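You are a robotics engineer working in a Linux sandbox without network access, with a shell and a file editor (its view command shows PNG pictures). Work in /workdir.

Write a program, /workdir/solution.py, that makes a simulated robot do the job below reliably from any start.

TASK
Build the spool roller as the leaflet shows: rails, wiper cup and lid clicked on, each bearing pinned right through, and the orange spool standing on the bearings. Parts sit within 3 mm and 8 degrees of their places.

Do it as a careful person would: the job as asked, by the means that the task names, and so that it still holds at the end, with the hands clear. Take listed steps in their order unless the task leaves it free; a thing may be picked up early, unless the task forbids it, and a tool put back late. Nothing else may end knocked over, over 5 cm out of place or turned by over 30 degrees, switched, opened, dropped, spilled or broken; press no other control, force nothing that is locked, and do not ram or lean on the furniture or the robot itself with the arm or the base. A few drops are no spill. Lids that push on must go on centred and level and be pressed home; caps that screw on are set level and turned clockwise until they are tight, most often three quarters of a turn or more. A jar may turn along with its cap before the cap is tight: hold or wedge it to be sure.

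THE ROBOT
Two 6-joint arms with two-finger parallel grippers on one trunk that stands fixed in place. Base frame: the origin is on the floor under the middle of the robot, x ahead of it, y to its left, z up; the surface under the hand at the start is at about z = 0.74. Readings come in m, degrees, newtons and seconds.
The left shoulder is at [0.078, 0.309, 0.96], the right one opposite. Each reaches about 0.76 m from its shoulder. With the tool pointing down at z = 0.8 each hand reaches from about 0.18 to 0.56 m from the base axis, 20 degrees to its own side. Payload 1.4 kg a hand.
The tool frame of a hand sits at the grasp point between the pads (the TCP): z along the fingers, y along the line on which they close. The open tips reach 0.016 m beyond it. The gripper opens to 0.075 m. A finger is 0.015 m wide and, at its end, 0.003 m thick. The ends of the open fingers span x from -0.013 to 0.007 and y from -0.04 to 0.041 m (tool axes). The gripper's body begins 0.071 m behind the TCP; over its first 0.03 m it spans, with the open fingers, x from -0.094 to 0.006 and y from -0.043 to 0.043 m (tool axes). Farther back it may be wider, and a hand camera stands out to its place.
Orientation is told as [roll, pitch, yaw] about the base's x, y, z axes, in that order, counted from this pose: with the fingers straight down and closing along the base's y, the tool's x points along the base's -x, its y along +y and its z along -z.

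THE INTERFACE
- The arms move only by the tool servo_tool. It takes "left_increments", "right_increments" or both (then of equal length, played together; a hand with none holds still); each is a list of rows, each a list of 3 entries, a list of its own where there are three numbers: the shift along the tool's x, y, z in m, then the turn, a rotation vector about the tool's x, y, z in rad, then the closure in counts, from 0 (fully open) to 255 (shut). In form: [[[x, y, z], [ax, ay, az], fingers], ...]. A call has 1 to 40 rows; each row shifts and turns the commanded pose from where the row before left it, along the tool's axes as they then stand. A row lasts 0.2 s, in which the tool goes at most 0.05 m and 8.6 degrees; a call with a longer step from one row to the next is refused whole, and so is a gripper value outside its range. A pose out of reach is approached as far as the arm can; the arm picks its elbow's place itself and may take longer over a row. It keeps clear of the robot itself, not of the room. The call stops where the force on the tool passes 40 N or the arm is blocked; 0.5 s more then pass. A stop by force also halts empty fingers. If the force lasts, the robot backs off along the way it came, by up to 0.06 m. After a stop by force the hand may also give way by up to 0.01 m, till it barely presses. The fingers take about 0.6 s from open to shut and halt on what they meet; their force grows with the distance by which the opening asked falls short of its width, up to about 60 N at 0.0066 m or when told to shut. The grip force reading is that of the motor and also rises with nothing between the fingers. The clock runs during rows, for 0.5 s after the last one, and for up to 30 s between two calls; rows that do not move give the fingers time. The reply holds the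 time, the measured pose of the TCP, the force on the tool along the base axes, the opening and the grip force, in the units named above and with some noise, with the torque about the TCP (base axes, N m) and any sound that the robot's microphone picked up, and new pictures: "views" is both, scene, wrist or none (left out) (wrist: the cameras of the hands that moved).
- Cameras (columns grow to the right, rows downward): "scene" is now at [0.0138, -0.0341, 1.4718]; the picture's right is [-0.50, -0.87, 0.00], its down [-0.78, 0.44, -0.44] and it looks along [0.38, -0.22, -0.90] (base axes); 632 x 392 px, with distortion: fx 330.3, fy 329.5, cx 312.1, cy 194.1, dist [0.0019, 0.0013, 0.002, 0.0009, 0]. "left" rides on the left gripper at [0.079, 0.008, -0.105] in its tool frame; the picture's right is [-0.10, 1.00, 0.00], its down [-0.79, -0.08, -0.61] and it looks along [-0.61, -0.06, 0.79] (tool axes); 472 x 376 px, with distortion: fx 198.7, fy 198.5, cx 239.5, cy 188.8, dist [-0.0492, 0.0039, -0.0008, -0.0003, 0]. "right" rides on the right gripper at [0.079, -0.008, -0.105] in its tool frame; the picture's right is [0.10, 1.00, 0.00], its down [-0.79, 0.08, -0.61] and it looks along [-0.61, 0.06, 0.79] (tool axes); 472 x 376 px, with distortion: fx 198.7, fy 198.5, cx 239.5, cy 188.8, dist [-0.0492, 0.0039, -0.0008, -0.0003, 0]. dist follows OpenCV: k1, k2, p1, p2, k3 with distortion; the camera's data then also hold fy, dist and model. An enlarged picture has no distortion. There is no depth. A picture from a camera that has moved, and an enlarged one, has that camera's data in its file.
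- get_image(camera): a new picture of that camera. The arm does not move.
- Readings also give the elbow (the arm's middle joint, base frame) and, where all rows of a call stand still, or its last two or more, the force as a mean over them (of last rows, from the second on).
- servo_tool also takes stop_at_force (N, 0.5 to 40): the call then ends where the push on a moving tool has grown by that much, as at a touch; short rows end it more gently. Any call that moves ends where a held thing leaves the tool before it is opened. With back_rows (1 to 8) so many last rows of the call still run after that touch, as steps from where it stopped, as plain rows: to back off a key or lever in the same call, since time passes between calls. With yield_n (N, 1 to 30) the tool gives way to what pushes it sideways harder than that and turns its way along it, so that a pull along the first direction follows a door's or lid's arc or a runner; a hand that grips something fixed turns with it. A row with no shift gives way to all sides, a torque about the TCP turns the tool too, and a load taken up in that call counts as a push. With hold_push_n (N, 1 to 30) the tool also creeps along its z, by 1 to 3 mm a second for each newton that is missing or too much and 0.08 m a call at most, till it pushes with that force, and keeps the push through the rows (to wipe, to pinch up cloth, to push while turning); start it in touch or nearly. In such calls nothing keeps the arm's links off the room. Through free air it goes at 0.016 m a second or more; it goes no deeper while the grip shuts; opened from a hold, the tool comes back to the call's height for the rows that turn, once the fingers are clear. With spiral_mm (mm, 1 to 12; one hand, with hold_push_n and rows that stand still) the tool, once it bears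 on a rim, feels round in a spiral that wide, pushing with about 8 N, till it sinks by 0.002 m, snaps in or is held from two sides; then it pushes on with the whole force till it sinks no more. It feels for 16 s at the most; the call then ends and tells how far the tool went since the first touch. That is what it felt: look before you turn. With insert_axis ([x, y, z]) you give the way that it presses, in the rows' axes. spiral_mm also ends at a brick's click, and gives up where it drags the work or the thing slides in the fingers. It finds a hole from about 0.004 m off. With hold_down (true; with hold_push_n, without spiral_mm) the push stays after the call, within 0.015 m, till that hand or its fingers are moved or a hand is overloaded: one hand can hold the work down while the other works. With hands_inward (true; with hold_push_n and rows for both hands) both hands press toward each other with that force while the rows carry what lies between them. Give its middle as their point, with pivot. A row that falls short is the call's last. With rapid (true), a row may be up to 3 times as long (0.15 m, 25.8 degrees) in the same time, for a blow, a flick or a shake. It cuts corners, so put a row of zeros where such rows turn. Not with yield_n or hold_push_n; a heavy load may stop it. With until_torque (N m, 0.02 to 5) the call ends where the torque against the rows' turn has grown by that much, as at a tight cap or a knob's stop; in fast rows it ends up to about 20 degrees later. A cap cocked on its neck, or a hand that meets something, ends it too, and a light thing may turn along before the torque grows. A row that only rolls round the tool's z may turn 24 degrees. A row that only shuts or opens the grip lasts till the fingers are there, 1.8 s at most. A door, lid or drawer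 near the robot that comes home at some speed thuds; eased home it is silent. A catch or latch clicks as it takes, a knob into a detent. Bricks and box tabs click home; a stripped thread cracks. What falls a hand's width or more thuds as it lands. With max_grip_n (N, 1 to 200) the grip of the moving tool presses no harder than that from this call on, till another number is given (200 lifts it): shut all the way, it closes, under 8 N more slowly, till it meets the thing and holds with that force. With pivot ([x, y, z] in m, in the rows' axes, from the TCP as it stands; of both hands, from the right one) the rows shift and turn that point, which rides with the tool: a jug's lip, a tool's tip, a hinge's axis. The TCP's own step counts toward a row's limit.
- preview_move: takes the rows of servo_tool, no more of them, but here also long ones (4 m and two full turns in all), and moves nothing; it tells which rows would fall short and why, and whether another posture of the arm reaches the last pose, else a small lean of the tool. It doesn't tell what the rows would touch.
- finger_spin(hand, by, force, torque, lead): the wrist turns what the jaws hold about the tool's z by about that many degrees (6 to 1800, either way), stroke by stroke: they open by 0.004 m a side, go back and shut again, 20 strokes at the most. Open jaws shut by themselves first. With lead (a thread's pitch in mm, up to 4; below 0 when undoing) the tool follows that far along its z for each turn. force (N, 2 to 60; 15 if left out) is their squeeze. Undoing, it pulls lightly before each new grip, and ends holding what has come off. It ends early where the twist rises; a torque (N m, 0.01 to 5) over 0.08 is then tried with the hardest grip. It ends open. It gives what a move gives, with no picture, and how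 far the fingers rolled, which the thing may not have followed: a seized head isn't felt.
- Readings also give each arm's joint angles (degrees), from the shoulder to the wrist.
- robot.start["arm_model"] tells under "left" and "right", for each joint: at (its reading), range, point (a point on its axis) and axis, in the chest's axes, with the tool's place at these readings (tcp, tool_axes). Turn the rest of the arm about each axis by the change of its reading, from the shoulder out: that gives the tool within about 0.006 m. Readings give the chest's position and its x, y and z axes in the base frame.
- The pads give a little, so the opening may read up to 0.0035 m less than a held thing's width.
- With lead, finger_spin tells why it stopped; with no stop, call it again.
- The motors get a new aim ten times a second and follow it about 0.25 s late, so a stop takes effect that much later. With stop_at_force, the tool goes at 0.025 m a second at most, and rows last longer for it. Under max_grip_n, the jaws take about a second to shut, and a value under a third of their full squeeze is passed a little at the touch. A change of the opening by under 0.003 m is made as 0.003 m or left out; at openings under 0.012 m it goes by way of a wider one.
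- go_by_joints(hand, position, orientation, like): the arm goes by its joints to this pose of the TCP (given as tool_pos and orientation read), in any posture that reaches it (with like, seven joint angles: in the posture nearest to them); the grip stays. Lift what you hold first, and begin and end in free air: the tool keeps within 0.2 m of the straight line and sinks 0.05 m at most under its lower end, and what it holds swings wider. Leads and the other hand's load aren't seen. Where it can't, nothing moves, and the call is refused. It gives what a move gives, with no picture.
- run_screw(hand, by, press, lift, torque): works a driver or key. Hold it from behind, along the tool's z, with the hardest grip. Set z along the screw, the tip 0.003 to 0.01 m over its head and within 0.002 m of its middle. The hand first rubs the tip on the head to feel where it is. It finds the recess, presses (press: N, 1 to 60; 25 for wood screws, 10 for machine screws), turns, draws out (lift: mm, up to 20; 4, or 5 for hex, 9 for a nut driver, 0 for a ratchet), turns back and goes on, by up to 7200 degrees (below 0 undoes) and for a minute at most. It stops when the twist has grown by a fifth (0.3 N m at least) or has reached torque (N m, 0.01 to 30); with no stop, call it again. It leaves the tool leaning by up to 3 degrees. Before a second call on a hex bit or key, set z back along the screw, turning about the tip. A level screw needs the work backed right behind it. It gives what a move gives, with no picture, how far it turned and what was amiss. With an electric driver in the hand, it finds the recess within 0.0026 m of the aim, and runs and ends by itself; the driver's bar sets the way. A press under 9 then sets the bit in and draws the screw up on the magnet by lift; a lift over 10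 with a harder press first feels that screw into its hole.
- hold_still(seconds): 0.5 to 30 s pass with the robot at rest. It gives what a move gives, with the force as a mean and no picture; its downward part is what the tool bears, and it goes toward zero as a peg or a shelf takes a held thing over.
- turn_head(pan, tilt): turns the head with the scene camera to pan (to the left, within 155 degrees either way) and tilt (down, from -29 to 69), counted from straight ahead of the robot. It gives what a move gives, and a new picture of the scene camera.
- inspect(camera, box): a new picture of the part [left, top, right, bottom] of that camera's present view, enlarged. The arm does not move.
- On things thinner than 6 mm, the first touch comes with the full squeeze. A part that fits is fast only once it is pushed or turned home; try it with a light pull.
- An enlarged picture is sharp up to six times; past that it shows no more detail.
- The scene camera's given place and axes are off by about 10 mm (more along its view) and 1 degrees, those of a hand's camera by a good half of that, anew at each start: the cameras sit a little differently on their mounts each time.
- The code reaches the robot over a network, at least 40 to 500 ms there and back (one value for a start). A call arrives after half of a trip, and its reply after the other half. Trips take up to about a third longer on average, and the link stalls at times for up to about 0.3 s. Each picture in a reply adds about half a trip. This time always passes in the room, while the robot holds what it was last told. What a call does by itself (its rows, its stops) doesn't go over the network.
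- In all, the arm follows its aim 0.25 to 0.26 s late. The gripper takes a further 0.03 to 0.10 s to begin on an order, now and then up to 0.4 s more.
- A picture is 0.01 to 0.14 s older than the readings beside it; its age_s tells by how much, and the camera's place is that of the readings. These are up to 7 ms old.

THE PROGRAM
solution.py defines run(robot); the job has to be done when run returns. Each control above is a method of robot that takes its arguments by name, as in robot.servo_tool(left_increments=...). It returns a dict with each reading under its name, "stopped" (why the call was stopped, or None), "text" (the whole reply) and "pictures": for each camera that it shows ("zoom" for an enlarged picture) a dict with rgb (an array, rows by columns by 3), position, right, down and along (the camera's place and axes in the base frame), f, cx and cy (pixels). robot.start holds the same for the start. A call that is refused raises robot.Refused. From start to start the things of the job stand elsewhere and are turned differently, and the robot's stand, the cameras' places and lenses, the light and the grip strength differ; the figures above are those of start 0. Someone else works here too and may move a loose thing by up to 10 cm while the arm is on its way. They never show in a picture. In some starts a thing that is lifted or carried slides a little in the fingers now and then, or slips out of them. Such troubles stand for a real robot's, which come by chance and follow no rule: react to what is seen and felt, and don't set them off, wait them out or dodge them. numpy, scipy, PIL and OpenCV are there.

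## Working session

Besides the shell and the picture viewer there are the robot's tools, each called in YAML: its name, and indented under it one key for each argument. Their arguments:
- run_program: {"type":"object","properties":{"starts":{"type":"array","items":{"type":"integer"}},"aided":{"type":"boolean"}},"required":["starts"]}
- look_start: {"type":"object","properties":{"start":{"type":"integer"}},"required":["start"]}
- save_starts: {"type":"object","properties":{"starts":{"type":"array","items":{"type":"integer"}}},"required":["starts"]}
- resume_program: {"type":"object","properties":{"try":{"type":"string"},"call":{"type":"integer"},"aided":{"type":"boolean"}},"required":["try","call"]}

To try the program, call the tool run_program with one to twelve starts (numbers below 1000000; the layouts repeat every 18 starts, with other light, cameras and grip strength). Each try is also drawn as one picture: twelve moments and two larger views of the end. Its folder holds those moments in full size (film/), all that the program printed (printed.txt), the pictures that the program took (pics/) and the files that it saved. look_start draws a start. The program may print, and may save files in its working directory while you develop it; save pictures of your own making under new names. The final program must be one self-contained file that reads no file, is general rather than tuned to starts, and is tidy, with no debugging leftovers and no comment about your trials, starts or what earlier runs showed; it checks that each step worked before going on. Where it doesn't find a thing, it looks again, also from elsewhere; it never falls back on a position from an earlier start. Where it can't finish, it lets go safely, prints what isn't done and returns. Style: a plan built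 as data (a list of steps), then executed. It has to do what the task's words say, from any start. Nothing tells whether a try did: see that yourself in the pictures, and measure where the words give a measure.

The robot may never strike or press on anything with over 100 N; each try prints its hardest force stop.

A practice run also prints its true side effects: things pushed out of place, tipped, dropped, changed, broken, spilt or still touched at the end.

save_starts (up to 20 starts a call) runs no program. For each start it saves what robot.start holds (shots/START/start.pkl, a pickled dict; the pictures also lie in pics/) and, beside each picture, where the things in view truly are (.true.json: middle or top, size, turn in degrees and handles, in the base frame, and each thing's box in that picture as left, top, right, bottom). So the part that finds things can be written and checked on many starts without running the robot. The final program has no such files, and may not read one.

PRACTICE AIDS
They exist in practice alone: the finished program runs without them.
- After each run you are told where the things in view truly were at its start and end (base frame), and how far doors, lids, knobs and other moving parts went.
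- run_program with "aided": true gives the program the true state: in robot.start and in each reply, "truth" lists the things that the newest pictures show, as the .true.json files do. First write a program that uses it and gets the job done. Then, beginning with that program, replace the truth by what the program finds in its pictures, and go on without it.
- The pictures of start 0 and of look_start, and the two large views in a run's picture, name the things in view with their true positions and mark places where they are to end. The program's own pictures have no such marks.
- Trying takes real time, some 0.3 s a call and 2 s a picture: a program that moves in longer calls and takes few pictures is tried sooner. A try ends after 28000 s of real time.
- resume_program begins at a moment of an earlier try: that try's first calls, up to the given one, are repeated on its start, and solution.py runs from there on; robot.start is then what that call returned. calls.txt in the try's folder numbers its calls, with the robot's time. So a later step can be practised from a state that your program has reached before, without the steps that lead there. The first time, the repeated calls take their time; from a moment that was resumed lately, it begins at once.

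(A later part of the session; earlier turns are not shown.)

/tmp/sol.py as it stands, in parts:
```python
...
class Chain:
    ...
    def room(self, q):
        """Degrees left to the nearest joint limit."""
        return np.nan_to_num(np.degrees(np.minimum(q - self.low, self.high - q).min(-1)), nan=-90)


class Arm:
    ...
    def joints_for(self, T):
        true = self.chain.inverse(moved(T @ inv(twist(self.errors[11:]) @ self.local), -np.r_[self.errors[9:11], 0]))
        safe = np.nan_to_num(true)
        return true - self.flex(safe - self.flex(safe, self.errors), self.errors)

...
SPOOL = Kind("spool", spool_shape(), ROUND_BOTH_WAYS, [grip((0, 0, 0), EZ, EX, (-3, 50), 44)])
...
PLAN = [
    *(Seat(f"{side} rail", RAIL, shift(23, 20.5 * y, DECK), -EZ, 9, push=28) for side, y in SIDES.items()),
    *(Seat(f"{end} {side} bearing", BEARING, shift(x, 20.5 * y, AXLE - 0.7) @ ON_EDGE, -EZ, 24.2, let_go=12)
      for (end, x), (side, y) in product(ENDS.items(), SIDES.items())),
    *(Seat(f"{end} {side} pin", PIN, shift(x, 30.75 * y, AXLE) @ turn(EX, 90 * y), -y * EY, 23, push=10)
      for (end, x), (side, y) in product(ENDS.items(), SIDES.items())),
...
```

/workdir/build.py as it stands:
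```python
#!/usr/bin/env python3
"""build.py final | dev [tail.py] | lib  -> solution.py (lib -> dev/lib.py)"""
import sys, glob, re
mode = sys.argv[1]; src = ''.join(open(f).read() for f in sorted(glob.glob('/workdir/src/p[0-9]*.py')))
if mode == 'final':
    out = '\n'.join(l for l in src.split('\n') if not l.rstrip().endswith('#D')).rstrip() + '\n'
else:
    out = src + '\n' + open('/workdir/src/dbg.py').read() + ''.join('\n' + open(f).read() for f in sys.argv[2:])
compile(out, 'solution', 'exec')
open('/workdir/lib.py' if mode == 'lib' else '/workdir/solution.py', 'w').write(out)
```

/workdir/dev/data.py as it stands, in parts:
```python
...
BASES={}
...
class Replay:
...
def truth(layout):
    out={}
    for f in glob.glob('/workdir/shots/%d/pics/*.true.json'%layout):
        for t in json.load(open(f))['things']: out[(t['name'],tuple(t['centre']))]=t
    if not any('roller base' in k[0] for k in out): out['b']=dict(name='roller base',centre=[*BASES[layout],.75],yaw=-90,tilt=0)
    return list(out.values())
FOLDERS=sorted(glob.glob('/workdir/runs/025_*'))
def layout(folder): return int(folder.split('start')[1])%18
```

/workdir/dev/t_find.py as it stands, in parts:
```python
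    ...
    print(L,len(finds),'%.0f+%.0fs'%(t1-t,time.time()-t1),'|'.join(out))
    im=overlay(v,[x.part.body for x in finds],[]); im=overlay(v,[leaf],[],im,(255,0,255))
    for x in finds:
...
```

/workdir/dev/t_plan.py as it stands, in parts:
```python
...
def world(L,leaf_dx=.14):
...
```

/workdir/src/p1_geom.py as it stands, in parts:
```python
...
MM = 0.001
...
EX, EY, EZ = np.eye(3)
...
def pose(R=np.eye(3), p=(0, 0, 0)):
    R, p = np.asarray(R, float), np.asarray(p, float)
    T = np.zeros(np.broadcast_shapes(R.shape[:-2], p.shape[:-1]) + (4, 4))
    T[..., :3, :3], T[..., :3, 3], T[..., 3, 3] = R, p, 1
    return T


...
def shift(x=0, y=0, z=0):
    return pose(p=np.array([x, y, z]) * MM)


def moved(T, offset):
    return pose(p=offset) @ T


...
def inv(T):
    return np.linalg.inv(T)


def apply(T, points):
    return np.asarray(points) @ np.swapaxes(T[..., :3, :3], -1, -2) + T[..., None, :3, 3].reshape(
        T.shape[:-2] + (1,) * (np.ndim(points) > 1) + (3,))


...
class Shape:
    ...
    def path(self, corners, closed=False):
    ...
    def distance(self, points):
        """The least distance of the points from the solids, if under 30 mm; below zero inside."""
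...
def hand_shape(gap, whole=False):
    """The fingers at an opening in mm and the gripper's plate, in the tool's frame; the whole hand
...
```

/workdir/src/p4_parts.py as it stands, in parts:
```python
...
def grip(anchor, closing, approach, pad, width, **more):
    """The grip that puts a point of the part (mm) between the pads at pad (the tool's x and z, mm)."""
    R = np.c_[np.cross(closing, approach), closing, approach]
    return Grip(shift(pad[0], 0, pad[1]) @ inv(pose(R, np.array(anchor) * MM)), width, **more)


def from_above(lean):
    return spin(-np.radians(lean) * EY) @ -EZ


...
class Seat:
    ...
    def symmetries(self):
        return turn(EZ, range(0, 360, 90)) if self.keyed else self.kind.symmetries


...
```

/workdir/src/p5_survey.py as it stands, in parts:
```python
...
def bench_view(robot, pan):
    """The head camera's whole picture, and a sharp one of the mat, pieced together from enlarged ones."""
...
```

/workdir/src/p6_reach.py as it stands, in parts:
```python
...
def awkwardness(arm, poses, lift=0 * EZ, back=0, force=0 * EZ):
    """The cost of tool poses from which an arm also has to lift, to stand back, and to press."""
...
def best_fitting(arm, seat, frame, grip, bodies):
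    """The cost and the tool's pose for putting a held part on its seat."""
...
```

View /workdir/start0/pics/000_scene.png

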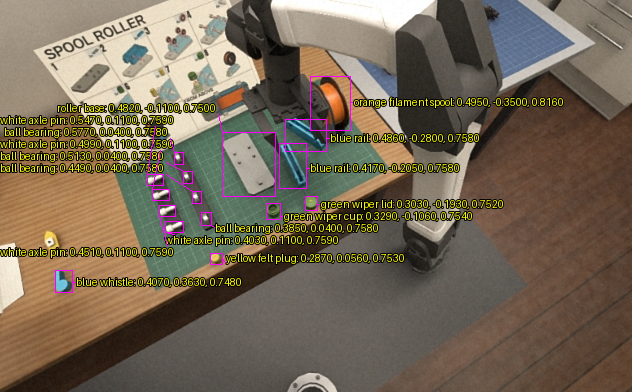

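```bash
cd /workdir; cat > dev/t_diag.py <<'EOF'
import sys; sys.path.insert(0,'/workdir/dev')
from t_plan import *
for L in [0,1,2,4,8,5,11,12]:
    arms,parts,fixed,base,bounds=world(L)
    spool=[p.body for p in parts if p.kind is SPOOL]
    built=[(s.kind.shape,base@s.pose) for s in PLAN[:6]]
    print('L',L,base[:2,3])
    for seat in PLAN[6:10]:
        for arm in arms:
            out=[]
            for lean in (-10,0,5,10,15,20,25,30):
                g=grip((0,0,-6),EY,from_above(90+lean),(-0.5,10.5),16)
                way_in=seat.way_in; poses=base@seat.pose@seat.symmetries@inv(g.hold)
                o=-way_in*(seat.travel+20)*MM
                c=awkwardness(arm,poses,o,25,0*EZ)
                c2,T=best_fitting(arm,seat,base,g,fixed+built+spool)
                c3,_=best_fitting(arm,seat,base,g,fixed[:-2]+fixed[-1:]+built+spool)
                out.append('%d:%.1f/%.1f/%.1f'%(lean,c.min(),c3,c2))
            print('  ',seat.name,arm.side,' '.join(out))
EOF
python3 build.py lib; python3 dev/t_diag.py
```

```text
L 0 [ 0.48 -0.11]
   far left pin left -10:4.2/inf/inf 0:2.2/inf/inf 5:1.3/inf/inf 10:1.0/inf/inf 15:1.1/1.1/1.1 20:1.1/1.1/1.1 25:1.2/1.2/1.2 30:1.4/1.4/1.4
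   far left pin right -10:1.9/inf/inf 0:4.3/inf/inf 5:5.5/inf/inf 10:6.7/inf/inf 15:inf/inf/inf 20:inf/inf/inf 25:inf/inf/inf 30:inf/inf/inf
   near left pin left -10:1.9/inf/inf 0:0.6/inf/inf 5:0.4/0.4/0.4 10:0.4/0.4/0.4 15:0.4/0.4/0.4 20:0.7/0.7/0.7 25:0.9/0.9/0.9 30:1.3/1.3/1.3
   near left pin right -10:2.5/inf/inf 0:6.6/inf/inf 5:inf/inf/inf 10:inf/inf/inf 15:inf/inf/inf 20:inf/inf/inf 25:inf/inf/inf 30:inf/inf/inf
   far right pin left -10:inf/inf/inf 0:inf/inf/inf 5:inf/inf/inf 10:inf/inf/inf 15:inf/inf/inf 20:inf/inf/inf 25:inf/inf/inf 30:inf/inf/inf
   far right pin right -10:0.6/inf/inf 0:0.4/inf/inf 5:0.4/0.4/0.4 10:0.5/0.5/0.5 15:0.7/inf/inf 20:0.9/inf/inf 25:1.3/inf/inf 30:1.6/inf/inf
   near right pin left -10:inf/inf/inf 0:inf/inf/inf 5:inf/inf/inf 10:inf/inf/inf 15:inf/inf/inf 20:inf/inf/inf 25:inf/inf/inf 30:inf/inf/inf
   near right pin right -10:0.4/inf/inf 0:0.3/0.4/0.4 5:0.3/0.3/0.3 10:0.5/0.5/0.5 15:0.6/1.5/1.5 20:0.9/4.1/4.1 25:1.2/inf/inf 30:1.6/inf/inf
L 1 [ 0.48 -0.06]
   far left pin left -10:2.4/inf/inf 0:1.0/inf/inf 5:0.7/inf/inf 10:0.8/inf/inf 15:0.7/0.7/0.7 20:0.8/0.8/0.8 25:1.1/1.1/1.1 30:1.4/1.4/1.4
   far left pin right -10:4.4/inf/inf 0:6.0/inf/inf 5:7.0/inf/inf 10:inf/inf/inf 15:inf/inf/inf 20:inf/inf/inf 25:inf/inf/inf 30:inf/inf/inf
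   near left pin left -10:0.8/inf/inf 0:0.3/0.3/0.3 5:0.2/0.2/0.2 10:0.3/0.3/0.3 15:0.5/0.5/0.5 20:0.7/0.7/0.7 25:1.0/1.0/1.0 30:1.3/1.3/1.3
   near left pin right -10:6.1/inf/inf 0:inf/inf/inf 5:inf/inf/inf 10:inf/inf/inf 15:inf/inf/inf 20:inf/inf/inf 25:inf/inf/inf 30:inf/inf/inf
   far right pin left -10:6.8/inf/inf 0:inf/inf/inf 5:inf/inf/inf 10:inf/inf/inf 15:inf/inf/inf 20:inf/inf/inf 25:inf/inf/inf 30:inf/inf/inf
   far right pin right -10:0.7/inf/inf 0:0.4/inf/inf 5:0.4/0.4/0.4 10:0.5/0.5/0.5 15:0.6/inf/inf 20:0.9/inf/inf 25:1.2/inf/inf 30:1.6/inf/inf
   near right pin left -10:inf/inf/inf 0:inf/inf/inf 5:inf/inf/inf 10:inf/inf/inf 15:inf/inf/inf 20:inf/inf/inf 25:inf/inf/inf 30:inf/inf/inf
   near right pin right -10:0.4/inf/inf 0:0.3/0.3/0.3 5:0.3/0.3/0.3 10:0.4/0.4/0.4 15:0.6/1.5/1.5 20:0.8/4.0/4.0 25:1.1/inf/inf 30:1.5/inf/inf
L 2 [ 0.53 -0.06]
   far left pin left -10:3.5/inf/inf 0:2.2/inf/inf 5:1.7/inf/inf 10:1.4/inf/inf 15:1.2/1.2/1.2 20:1.1/1.1/1.1 25:1.4/1.4/1.4 30:1.6/1.6/1.6
   far left pin right -10:3.2/inf/inf 0:5.0/inf/inf 5:6.0/inf/inf 10:7.1/inf/inf 15:inf/inf/inf 20:inf/inf/inf 25:inf/inf/inf 30:inf/inf/inf
   near left pin left -10:1.5/inf/inf 0:0.7/inf/inf 5:0.5/0.5/0.5 10:0.4/0.4/0.4 15:0.5/0.5/0.5 20:0.7/0.7/0.7 25:1.0/1.0/1.0 30:1.4/1.4/1.4
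   near left pin right -10:5.2/inf/inf 0:6.7/inf/inf 5:inf/inf/inf 10:inf/inf/inf 15:inf/inf/inf 20:inf/inf/inf 25:inf/inf/inf 30:inf/inf/inf
   far right pin left -10:6.1/inf/inf 0:inf/inf/inf 5:inf/inf/inf 10:inf/inf/inf 15:inf/inf/inf 20:inf/inf/inf 25:inf/inf/inf 30:inf/inf/inf
   far right pin right -10:1.2/inf/inf 0:0.8/inf/inf 5:0.6/inf/inf 10:0.7/inf/inf 15:0.7/inf/inf 20:1.0/inf/inf 25:1.3/inf/inf 30:1.6/inf/inf
   near right pin left -10:inf/inf/inf 0:inf/inf/inf 5:inf/inf/inf 10:inf/inf/inf 15:inf/inf/inf 20:inf/inf/inf 25:inf/inf/inf 30:inf/inf/inf
   near right pin right -10:0.5/inf/inf 0:0.3/0.4/0.4 5:0.3/0.3/0.3 10:0.4/0.4/0.4 15:0.6/1.5/1.5 20:0.9/4.0/4.0 25:1.2/inf/inf 30:1.5/inf/inf
L 4 [0.53 0.04]
   far left pin left -10:1.2/inf/inf 0:0.7/inf/inf 5:0.8/inf/inf 10:0.7/0.7/0.7 15:0.8/0.8/0.8 20:0.9/0.9/0.9 25:1.2/1.2/1.2 30:1.6/1.6/1.6
   far left pin right -10:5.8/inf/inf 0:inf/inf/inf 5:inf/inf/inf 10:inf/inf/inf 15:inf/inf/inf 20:inf/inf/inf 25:inf/inf/inf 30:inf/inf/inf
   near left pin left -10:0.5/inf/inf 0:0.3/0.4/0.4 5:0.3/0.3/0.3 10:0.4/0.4/0.4 15:0.6/0.6/0.6 20:0.8/0.8/0.8 25:1.1/1.1/1.1 30:1.5/1.5/1.5
   near left pin right -10:inf/inf/inf 0:inf/inf/inf 5:inf/inf/inf 10:inf/inf/inf 15:inf/inf/inf 20:inf/inf/inf 25:inf/inf/inf 30:inf/inf/inf
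   far right pin left -10:4.1/inf/inf 0:5.6/inf/inf 5:6.5/inf/inf 10:inf/inf/inf 15:inf/inf/inf 20:inf/inf/inf 25:inf/inf/inf 30:inf/inf/inf
   far right pin right -10:2.9/inf/inf 0:1.7/inf/inf 5:1.3/inf/inf 10:1.1/inf/inf 15:1.0/inf/inf 20:1.1/inf/inf 25:1.3/inf/inf 30:1.6/inf/inf
   near right pin left -10:5.6/inf/inf 0:inf/inf/inf 5:inf/inf/inf 10:inf/inf/inf 15:inf/inf/inf 20:inf/inf/inf 25:inf/inf/inf 30:inf/inf/inf
   near right pin right -10:1.1/inf/inf 0:0.5/inf/inf 5:0.4/0.4/0.4 10:0.4/0.4/0.4 15:0.5/1.5/1.5 20:0.7/4.0/4.0 25:1.0/inf/inf 30:1.4/inf/inf
L 8 [ 0.43 -0.01]
   far left pin left -10:0.7/inf/inf 0:0.3/inf/inf 5:0.3/0.3/0.3 10:0.4/0.4/0.4 15:0.5/0.5/0.5 20:0.8/0.8/0.8 25:1.1/1.1/1.1 30:1.4/1.4/1.4
   far left pin right -10:6.4/inf/inf 0:inf/inf/inf 5:inf/inf/inf 10:inf/inf/inf 15:inf/inf/inf 20:inf/inf/inf 25:inf/inf/inf 30:inf/inf/inf
   near left pin left -10:0.4/inf/inf 0:0.2/0.3/0.3 5:0.2/0.2/0.2 10:0.3/0.3/0.3 15:0.5/0.5/0.5 20:0.7/0.7/0.7 25:1.0/1.0/1.0 30:1.4/1.4/1.4
   near left pin right -10:inf/inf/inf 0:inf/inf/inf 5:inf/inf/inf 10:inf/inf/inf 15:inf/inf/inf 20:inf/inf/inf 25:inf/inf/inf 30:inf/inf/inf
   far right pin left -10:6.9/inf/inf 0:inf/inf/inf 5:inf/inf/inf 10:inf/inf/inf 15:inf/inf/inf 20:inf/inf/inf 25:inf/inf/inf 30:inf/inf/inf
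   far right pin right -10:0.6/inf/inf 0:0.3/inf/inf 5:0.3/0.3/0.3 10:0.4/0.4/0.4 15:0.5/inf/inf 20:0.8/inf/inf 25:1.1/inf/inf 30:1.5/inf/inf
   near right pin left -10:inf/inf/inf 0:inf/inf/inf 5:inf/inf/inf 10:inf/inf/inf 15:inf/inf/inf 20:inf/inf/inf 25:inf/inf/inf 30:inf/inf/inf
   near right pin right -10:0.3/inf/inf 0:0.2/0.3/0.3 5:0.2/0.2/0.2 10:0.3/0.3/0.3 15:0.5/1.4/1.4 20:0.7/4.1/4.1 25:1.0/inf/inf 30:1.4/inf/inf
L 5 [ 0.38 -0.01]
   far left pin left -10:0.5/inf/inf 0:0.2/inf/inf 5:0.2/0.2/0.2 10:0.3/0.3/0.3 15:0.5/0.5/0.5 20:0.7/0.7/0.7 25:1.0/1.0/1.0 30:1.4/1.4/1.4
   far left pin right -10:inf/inf/inf 0:inf/inf/inf 5:inf/inf/inf 10:inf/inf/inf 15:inf/inf/inf 20:inf/inf/inf 25:inf/inf/inf 30:inf/inf/inf
   near left pin left -10:0.3/inf/inf 0:0.1/0.2/0.2 5:0.2/0.2/0.2 10:0.3/0.3/0.3 15:0.4/0.4/0.4 20:0.7/0.7/0.7 25:1.0/1.0/1.0 30:1.3/1.3/1.3
   near left pin right -10:inf/inf/inf 0:inf/inf/inf 5:inf/inf/inf 10:inf/inf/inf 15:inf/inf/inf 20:inf/inf/inf 25:inf/inf/inf 30:inf/inf/inf
   far right pin left -10:inf/inf/inf 0:inf/inf/inf 5:inf/inf/inf 10:inf/inf/inf 15:inf/inf/inf 20:inf/inf/inf 25:inf/inf/inf 30:inf/inf/inf
   far right pin right -10:0.4/inf/inf 0:0.2/inf/inf 5:0.2/0.2/0.2 10:0.3/0.3/0.3 15:0.5/inf/inf 20:0.8/inf/inf 25:1.1/inf/inf 30:1.4/inf/inf
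   near right pin left -10:inf/inf/inf 0:inf/inf/inf 5:inf/inf/inf 10:inf/inf/inf 15:inf/inf/inf 20:inf/inf/inf 25:inf/inf/inf 30:inf/inf/inf
   near right pin right -10:0.3/inf/inf 0:0.1/0.3/0.3 5:0.2/0.2/0.2 10:0.3/0.3/0.3 15:0.5/1.4/1.4 20:0.7/4.2/4.2 25:1.0/inf/inf 30:1.3/inf/inf
L 11 [ 0.38 -0.06]
   far left pin left -10:0.7/inf/inf 0:0.3/inf/inf 5:0.2/0.2/0.2 10:0.3/0.3/0.3 15:0.5/0.5/0.5 20:0.7/0.7/0.7 25:1.0/1.0/1.0 30:1.3/1.3/1.3
   far left pin right -10:6.4/inf/inf 0:inf/inf/inf 5:inf/inf/inf 10:inf/inf/inf 15:inf/inf/inf 20:inf/inf/inf 25:inf/inf/inf 30:inf/inf/inf
   near left pin left -10:0.4/inf/inf 0:0.1/0.2/0.2 5:0.1/0.1/0.1 10:0.2/0.2/0.2 15:0.4/0.4/0.4 20:0.6/0.6/0.6 25:0.9/0.9/0.9 30:1.3/1.3/1.3
   near left pin right -10:inf/inf/inf 0:inf/inf/inf 5:inf/inf/inf 10:inf/inf/inf 15:inf/inf/inf 20:inf/inf/inf 25:inf/inf/inf 30:inf/inf/inf
   far right pin left -10:inf/inf/inf 0:inf/inf/inf 5:inf/inf/inf 10:inf/inf/inf 15:inf/inf/inf 20:inf/inf/inf 25:inf/inf/inf 30:inf/inf/inf
   far right pin right -10:0.4/inf/inf 0:0.2/0.7/0.7 5:0.3/0.3/0.3 10:0.4/0.4/0.4 15:0.6/2.5/2.5 20:0.8/inf/inf 25:1.1/inf/inf 30:1.5/inf/inf
   near right pin left -10:inf/inf/inf 0:inf/inf/inf 5:inf/inf/inf 10:inf/inf/inf 15:inf/inf/inf 20:inf/inf/inf 25:inf/inf/inf 30:inf/inf/inf
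   near right pin right -10:0.3/inf/inf 0:0.2/0.3/0.3 5:0.2/0.2/0.2 10:0.3/0.3/0.3 15:0.5/1.5/1.5 20:0.7/4.4/4.4 25:1.1/inf/inf 30:1.4/inf/inf
L 12 [ 0.48 -0.01]
   far left pin left -10:1.1/inf/inf 0:0.5/inf/inf 5:0.5/inf/inf 10:0.5/0.5/0.5 15:0.6/0.6/0.6 20:0.8/0.8/0.8 25:1.1/1.1/1.1 30:1.5/1.5/1.5
   far left pin right -10:5.7/inf/inf 0:inf/inf/inf 5:inf/inf/inf 10:inf/inf/inf 15:inf/inf/inf 20:inf/inf/inf 25:inf/inf/inf 30:inf/inf/inf
   near left pin left -10:0.5/inf/inf 0:0.2/0.3/0.3 5:0.3/0.3/0.3 10:0.3/0.3/0.3 15:0.5/0.5/0.5 20:0.7/0.7/0.7 25:1.0/1.0/1.0 30:1.4/1.4/1.4
   near left pin right -10:inf/inf/inf 0:inf/inf/inf 5:inf/inf/inf 10:inf/inf/inf 15:inf/inf/inf 20:inf/inf/inf 25:inf/inf/inf 30:inf/inf/inf
   far right pin left -10:6.0/inf/inf 0:inf/inf/inf 5:inf/inf/inf 10:inf/inf/inf 15:inf/inf/inf 20:inf/inf/inf 25:inf/inf/inf 30:inf/inf/inf
   far right pin right -10:0.9/inf/inf 0:0.5/inf/inf 5:0.4/0.4/0.4 10:0.5/0.5/0.5 15:0.6/inf/inf 20:0.8/inf/inf 25:1.1/inf/inf 30:1.5/inf/inf
   near right pin left -10:inf/inf/inf 0:inf/inf/inf 5:inf/inf/inf 10:inf/inf/inf 15:inf/inf/inf 20:inf/inf/inf 25:inf/inf/inf 30:inf/inf/inf
   near right pin right -10:0.5/inf/inf 0:0.2/0.3/0.3 5:0.3/0.3/0.3 10:0.4/0.4/0.4 15:0.5/1.5/1.5 20:0.8/4.0/4.0 25:1.1/inf/inf 30:1.4/inf/inf
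```

```bash
cd /workdir; cat > dev/t_diag.py <<'EOF'
import sys; sys.path.insert(0,'/workdir/dev')
from t_plan import *
def detail(poses,gap,named):
    skin=hand_shape(round(gap),True).skin; back=-skin[:,2]/MM; out=[]
    for zn,(zone,berth) in enumerate(((back<=11,1),((back>11)&(back<=60),2.5),(back>60,5))):
        for k,T in enumerate(poses):
            for n,(s,P) in named.items():
                d=s.distance(apply(inv(P)@T,skin[zone]))/MM
                if d<berth+1: out.append('%s z%d p%d %.1f'%(n,zn,k,d))
    return out
if __name__=='__main__':
  for L in [2,4]:
    arms,parts,fixed,base,bounds=world(L)
    named={s.name:(s.kind.shape,base@s.pose) for s in PLAN[:6]}; named['spool']=[p.body for p in parts if p.kind is SPOOL][0]; named['leaf']=fixed[-2]
    seat=PLAN[8]; arm=arms[1]
    for lean in (5,10,12,15):
        g=grip((0,0,-6),EY,from_above(90+lean),(-0.5,10.5),16)
        poses=base@seat.pose@seat.symmetries@inv(g.hold); o=-seat.way_in*(seat.travel+20)*MM; e=-seat.way_in*seat.let_go*MM
        c=awkwardness(arm,poses,o,25,0*EZ)
        for k in np.argsort(c)[:6]:
            T=poses[k]; print(L,lean,'cost %.1f'%c[k],'roll %.0f'%np.degrees(np.arcsin(T[0,2])),'room %.0f'%arm.chain.room(arm.joints_for(T)),detail([moved(T,e),moved(T,o),moved(T,e)@shift(z=-20)],22,named))
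EOF
python3 dev/t_diag.py
```

```text
2 5 cost 0.6 roll 15 room 32 ['right rail z0 p0 0.2']
2 5 cost 0.8 roll 20 room 45 ['right rail z0 p0 -0.5']
2 5 cost 1.0 roll 25 room 52 ['right rail z0 p0 -0.7']
2 5 cost 1.4 roll 30 room 52 ['right rail z0 p0 -1.6']
2 5 cost 1.7 roll 35 room 51 ['right rail z0 p0 -2.4', 'right rail z1 p0 3.2']
2 5 cost 2.2 roll 40 room 50 ['right rail z0 p0 -2.4', 'right rail z1 p0 0.7']
2 10 cost 0.7 roll 15 room 38 ['right rail z0 p0 1.8', 'spool z2 p1 4.7']
2 10 cost 0.9 roll 20 room 50 ['right rail z0 p0 1.0', 'spool z2 p1 4.7']
2 10 cost 1.1 roll 25 room 51 ['right rail z0 p0 0.6', 'spool z2 p1 5.2']
2 10 cost 1.4 roll 29 room 50 ['right rail z0 p0 0.1', 'spool z2 p1 4.9']
2 10 cost 1.8 roll 34 room 50 ['right rail z0 p0 -1.8', 'spool z2 p1 4.7']
2 10 cost 2.2 roll 39 room 49 ['right rail z0 p0 -1.8', 'right rail z1 p0 2.2', 'spool z2 p1 5.0']
2 12 cost 0.6 roll 10 room 23 ['spool z2 p1 0.9']
2 12 cost 0.7 roll 15 room 40 ['spool z2 p1 0.9']
2 12 cost 0.9 roll 20 room 50 ['right rail z0 p0 1.5', 'spool z2 p1 0.4']
2 12 cost 1.2 roll 24 room 50 ['right rail z0 p0 1.1', 'spool z2 p1 0.6']
2 12 cost 1.5 roll 29 room 50 ['right rail z0 p0 0.7', 'spool z2 p1 0.6']
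2 12 cost 1.8 roll 34 room 49 ['right rail z0 p0 -1.2', 'spool z2 p1 0.2']
2 15 cost 0.7 roll 10 room 29 ['spool z2 p1 -1.2']
2 15 cost 0.8 roll 14 room 43 ['spool z2 p1 -1.3']
2 15 cost 1.0 roll 19 room 49 ['spool z2 p1 -1.2']
2 15 cost 1.3 roll 24 room 49 ['right rail z0 p0 1.9', 'spool z2 p1 -1.2']
2 15 cost 1.6 roll 29 room 49 ['right rail z0 p0 1.6', 'spool z2 p1 -0.9']
2 15 cost 1.9 roll 34 room 48 ['right rail z0 p0 -0.2', 'spool z2 p1 -1.5']
4 5 cost 1.3 roll 30 room 38 ['right rail z0 p0 -1.6']
4 5 cost 1.7 roll 35 room 51 ['right rail z0 p0 -2.4', 'right rail z1 p0 3.2']
4 5 cost 2.2 roll 40 room 54 ['right rail z0 p0 -2.4', 'right rail z1 p0 0.7']
4 5 cost 2.7 roll 45 room 56 ['right rail z0 p0 -2.5', 'right rail z1 p0 -1.5']
4 5 cost 3.2 roll 50 room 55 ['right rail z0 p0 -2.5', 'right rail z1 p0 -1.8', 'near right bearing z2 p0 4.9']
4 5 cost 3.9 roll 55 room 53 ['right rail z0 p0 -2.5', 'right rail z0 p2 0.4', 'right rail z1 p0 -1.8', 'left rail z2 p0 5.4', 'right rail z2 p0 1.7', 'near left bearing z2 p0 1.3', 'near right bearing z2 p0 -1.0', 'left rail z2 p1 5.5', 'right rail z2 p1 3.1', 'near right bearing z2 p1 0.7']
4 10 cost 1.1 roll 25 room 33 ['right rail z0 p0 0.6', 'spool z2 p1 5.2']
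4 10 cost 1.4 roll 29 room 49 ['right rail z0 p0 0.1', 'spool z2 p1 4.9']
4 10 cost 1.7 roll 34 room 55 ['right rail z0 p0 -1.8', 'spool z2 p1 4.7']
4 10 cost 2.2 roll 39 room 56 ['right rail z0 p0 -1.8', 'right rail z1 p0 2.2', 'spool z2 p1 5.0']
4 10 cost 2.7 roll 44 room 55 ['right rail z0 p0 -2.5', 'right rail z1 p0 -0.4', 'spool z2 p1 5.3']
4 10 cost 3.3 roll 49 room 53 ['right rail z0 p0 -2.5', 'right rail z1 p0 -1.7']
4 12 cost 1.1 roll 24 room 39 ['right rail z0 p0 1.1', 'spool z2 p1 0.6']
4 12 cost 1.4 roll 29 room 52 ['right rail z0 p0 0.7', 'spool z2 p1 0.6']
4 12 cost 1.8 roll 34 room 56 ['right rail z0 p0 -1.2', 'spool z2 p1 0.2']
4 12 cost 2.2 roll 39 room 56 ['right rail z0 p0 -1.3', 'right rail z1 p0 2.7', 'spool z2 p1 0.3']
4 12 cost 2.7 roll 44 room 54 ['right rail z0 p0 -2.3', 'right rail z1 p0 0.1', 'spool z2 p1 0.6']
4 12 cost 3.3 roll 49 room 52 ['right rail z0 p0 -2.5', 'right rail z1 p0 -2.4', 'spool z2 p1 1.3']
4 15 cost 1.0 roll 19 room 24 ['spool z2 p1 -1.2']
4 15 cost 1.2 roll 24 room 45 ['right rail z0 p0 1.9', 'spool z2 p1 -1.2']
4 15 cost 1.5 roll 29 room 55 ['right rail z0 p0 1.6', 'spool z2 p1 -0.9']
4 15 cost 1.9 roll 34 room 56 ['right rail z0 p0 -0.2', 'spool z2 p1 -1.5']
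4 15 cost 2.3 roll 38 room 55 ['right rail z0 p0 -0.4', 'right rail z1 p0 3.5', 'spool z2 p1 -1.3']
4 15 cost 2.8 roll 43 room 53 ['right rail z0 p0 -1.6', 'right rail z1 p0 0.9', 'spool z2 p1 -1.2']
```

```bash
cd /workdir; python3 - <<'EOF'
import sys; sys.path.insert(0,'dev')
from data import *
for L in range(18):
    print(L,BASES[L],[(t['name'].split()[-1],t['centre'][:2],t['yaw'],t['tilt']) for t in truth(L) if any(k in t['name'] for k in ('rail','cup','lid','plug'))])
print([ (layout(f),f) for f in FOLDERS])
EOF
python3 - <<'EOF'
import sys; sys.path.insert(0,'/workdir/dev')
from data import *
ims=[]
for L in (2,10,4):
    f=[f for f in FOLDERS if layout(f)==L][0]
    o,v=bench_view(Replay(f),0); im=v.rgb[...,::-1]; ims.append(cv2.resize(im,(1100,int(im.shape[0]*1100/im.shape[1]))))
cv2.imwrite('/tmp/m.png',np.vstack(ims))
EOF
```

```text
0 (0.482, -0.11) [('plug', [0.287, 0.056], 147.0, 0), ('rail', [0.417, -0.205], -95.0, 0), ('rail', [0.486, -0.28], -68.0, 0), ('cup', [0.329, -0.106], -105.0, 0), ('lid', [0.303, -0.193], -178.0, 0)]Traceback (most recent call last):
  File "<stdin>", line 4, in <module>
KeyError: 'yaw'
```

View /tmp/m.png

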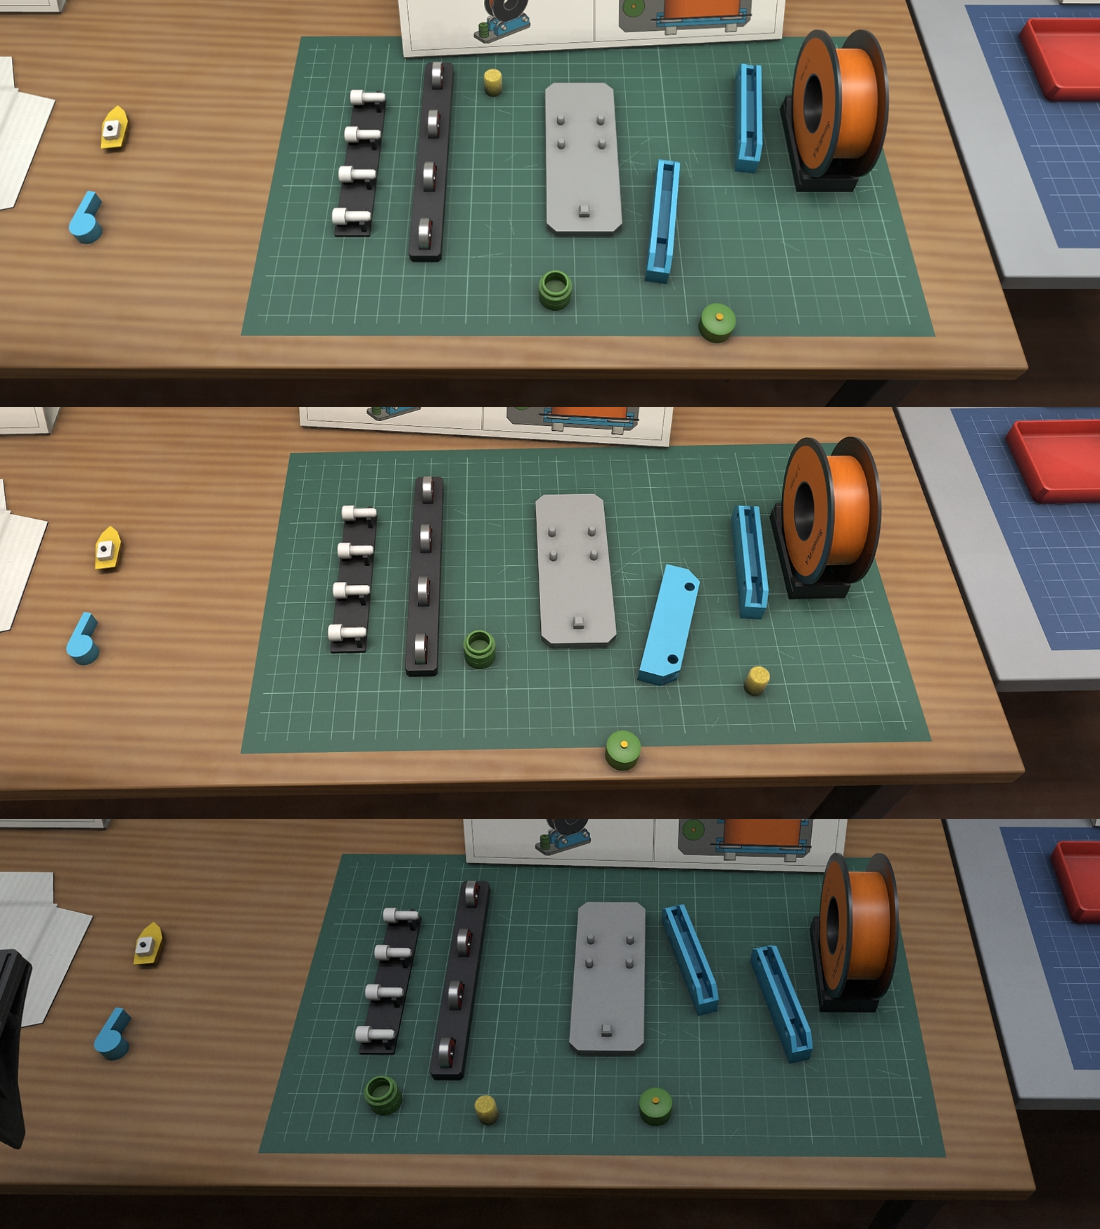

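```bash
cd /workdir; sed -i 's#^    im=overlay(v,\[x.part.body for x in finds\],\[\])#    pickle.dump(([(x.part.kind.name,moved(x.part.pose,-off),[moved(T,-off) for s,T in x.holders]) for x in finds],moved(leaf[1],-off)),open("/workdir/dev/found_%d.pkl"%L,"wb"))\n&#' dev/t_find.py; (python3 dev/t_find.py 0 1 2 3 4 5 > /tmp/a.txt &  python3 dev/t_find.py 6 7 8 9 10 11 > /tmp/b.txt; wait); cat /tmp/a.txt /tmp/b.txt | cut -c1-230
```

```text
0 15 2+7s bas 0.83 0|rai 0.91 0|rai 0.82 0|spo 0.77 1h|lid 0.86 0|cup 0.79 0|plu 0.68 1|bea 0.75 1h|pin 0.75 0h|pin 0.74 0h|pin 0.74 0h|bea 0.73 1h|bea 0.71 2h|bea 0.71 3h|pin 0.70 0h
1 15 1+7s bas 0.88 0|rai 0.87 0|rai 0.86 0|spo 0.77 1h|lid 0.85 1|cup 0.78 1|plu 0.68 1|pin 0.73 1h|pin 0.71 1h|pin 0.71 1h|pin 0.69 1h|bea 0.67 2h|bea 0.65 1h|bea 0.65 1h|bea 0.62 0h
2 15 1+8s bas 0.88 0|rai 0.84 1|rai 0.83 1|spo 0.79 1h|lid 0.86 0|cup 0.85 1|plu 0.76 1|pin 0.72 0h|bea 0.70 1h|pin 0.69 0h|pin 0.68 0h|pin 0.68 0h|bea 0.67 1h|bea 0.67 1h|bea 0.66 2h
3 15 1+7s bas 0.88 0|rai 0.85 0|rai 0.79 1|spo 0.78 1h|lid 0.88 1|cup 0.79 0|plu 0.62 0|pin 0.75 0h|pin 0.73 1h|pin 0.70 0h|pin 0.68 0h|bea 0.68 1h|bea 0.66 4h|bea 0.65 2h|bea 0.63 4h
4 15 1+7s bas 0.89 0|rai 0.89 1|rai 0.88 0|spo 0.79 1h|lid 0.89 1|cup 0.84 0|plu 0.71 1|pin 0.73 0h|pin 0.72 0h|pin 0.72 0h|bea 0.71 1h|bea 0.71 2h|bea 0.70 1h|bea 0.69 1h|pin 0.67 1h
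5 15 1+7s bas 0.89 0|rai 0.84 1|rai 0.82 0|spo 0.80 1h|cup 0.80 0|lid 0.75 0|plu 0.72 0|pin 0.76 0h|pin 0.76 0h|pin 0.74 0h|pin 0.73 0h|bea 0.67 2h|bea 0.65 1h|bea 0.63 2h|bea 0.61 2h
6 15 1+7s bas 0.85 0|rai 0.91 1|rai 0.82 0|spo 0.78 1h|lid 0.89 0|cup 0.77 0|plu 0.74 0|bea 0.78 1h|bea 0.76 1h|bea 0.75 2h|pin 0.73 0h|pin 0.72 0h|pin 0.71 0h|pin 0.70 0h|bea 0.69 2h
7 15 1+7s bas 0.88 0|rai 0.93 1|rai 0.86 0|spo 0.78 1h|lid 0.90 1|cup 0.85 0|plu 0.66 1|bea 0.76 1h|pin 0.76 0h|pin 0.75 0h|bea 0.74 1h|bea 0.74 1h|bea 0.72 2h|pin 0.71 1h|pin 0.71 0h
8 15 1+8s bas 0.90 0|rai 0.91 1|rai 0.81 1|spo 0.80 1h|lid 0.88 1|cup 0.78 0|plu 0.72 0|pin 0.77 0h|pin 0.75 0h|pin 0.74 0h|pin 0.73 0h|bea 0.70 1h|bea 0.69 1h|bea 0.67 1h|bea 0.65 1h
9 15 1+8s bas 0.90 0|rai 0.89 0|rai 0.82 0|spo 0.77 1h|lid 0.87 1|cup 0.80 0|plu 0.68 0|pin 0.75 0h|pin 0.74 0h|pin 0.73 0h|bea 0.72 2h|pin 0.71 0h|bea 0.71 1h|bea 0.68 1h|bea 0.67 1h
10 15 1+6s bas 0.86 0|rai 0.94 1|rai 0.84 1|spo 0.80 1h|lid 0.88 1|cup 0.85 0|plu 0.74 0|pin 0.72 0h|bea 0.70 1h|pin 0.69 0h|bea 0.67 2h|pin 0.67 0h|pin 0.66 0h|bea 0.66 2h|bea 0.64 2h
11 15 2+8s bas 0.87 0|rai 0.89 1|rai 0.86 0|spo 0.79 1h|cup 0.84 0|lid 0.73 0|plu 0.70 1|pin 0.74 0h|pin 0.74 0h|pin 0.73 0h|pin 0.71 0h|bea 0.67 1h|bea 0.63 2h|bea 0.62 1h|bea 0.60 1h
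```

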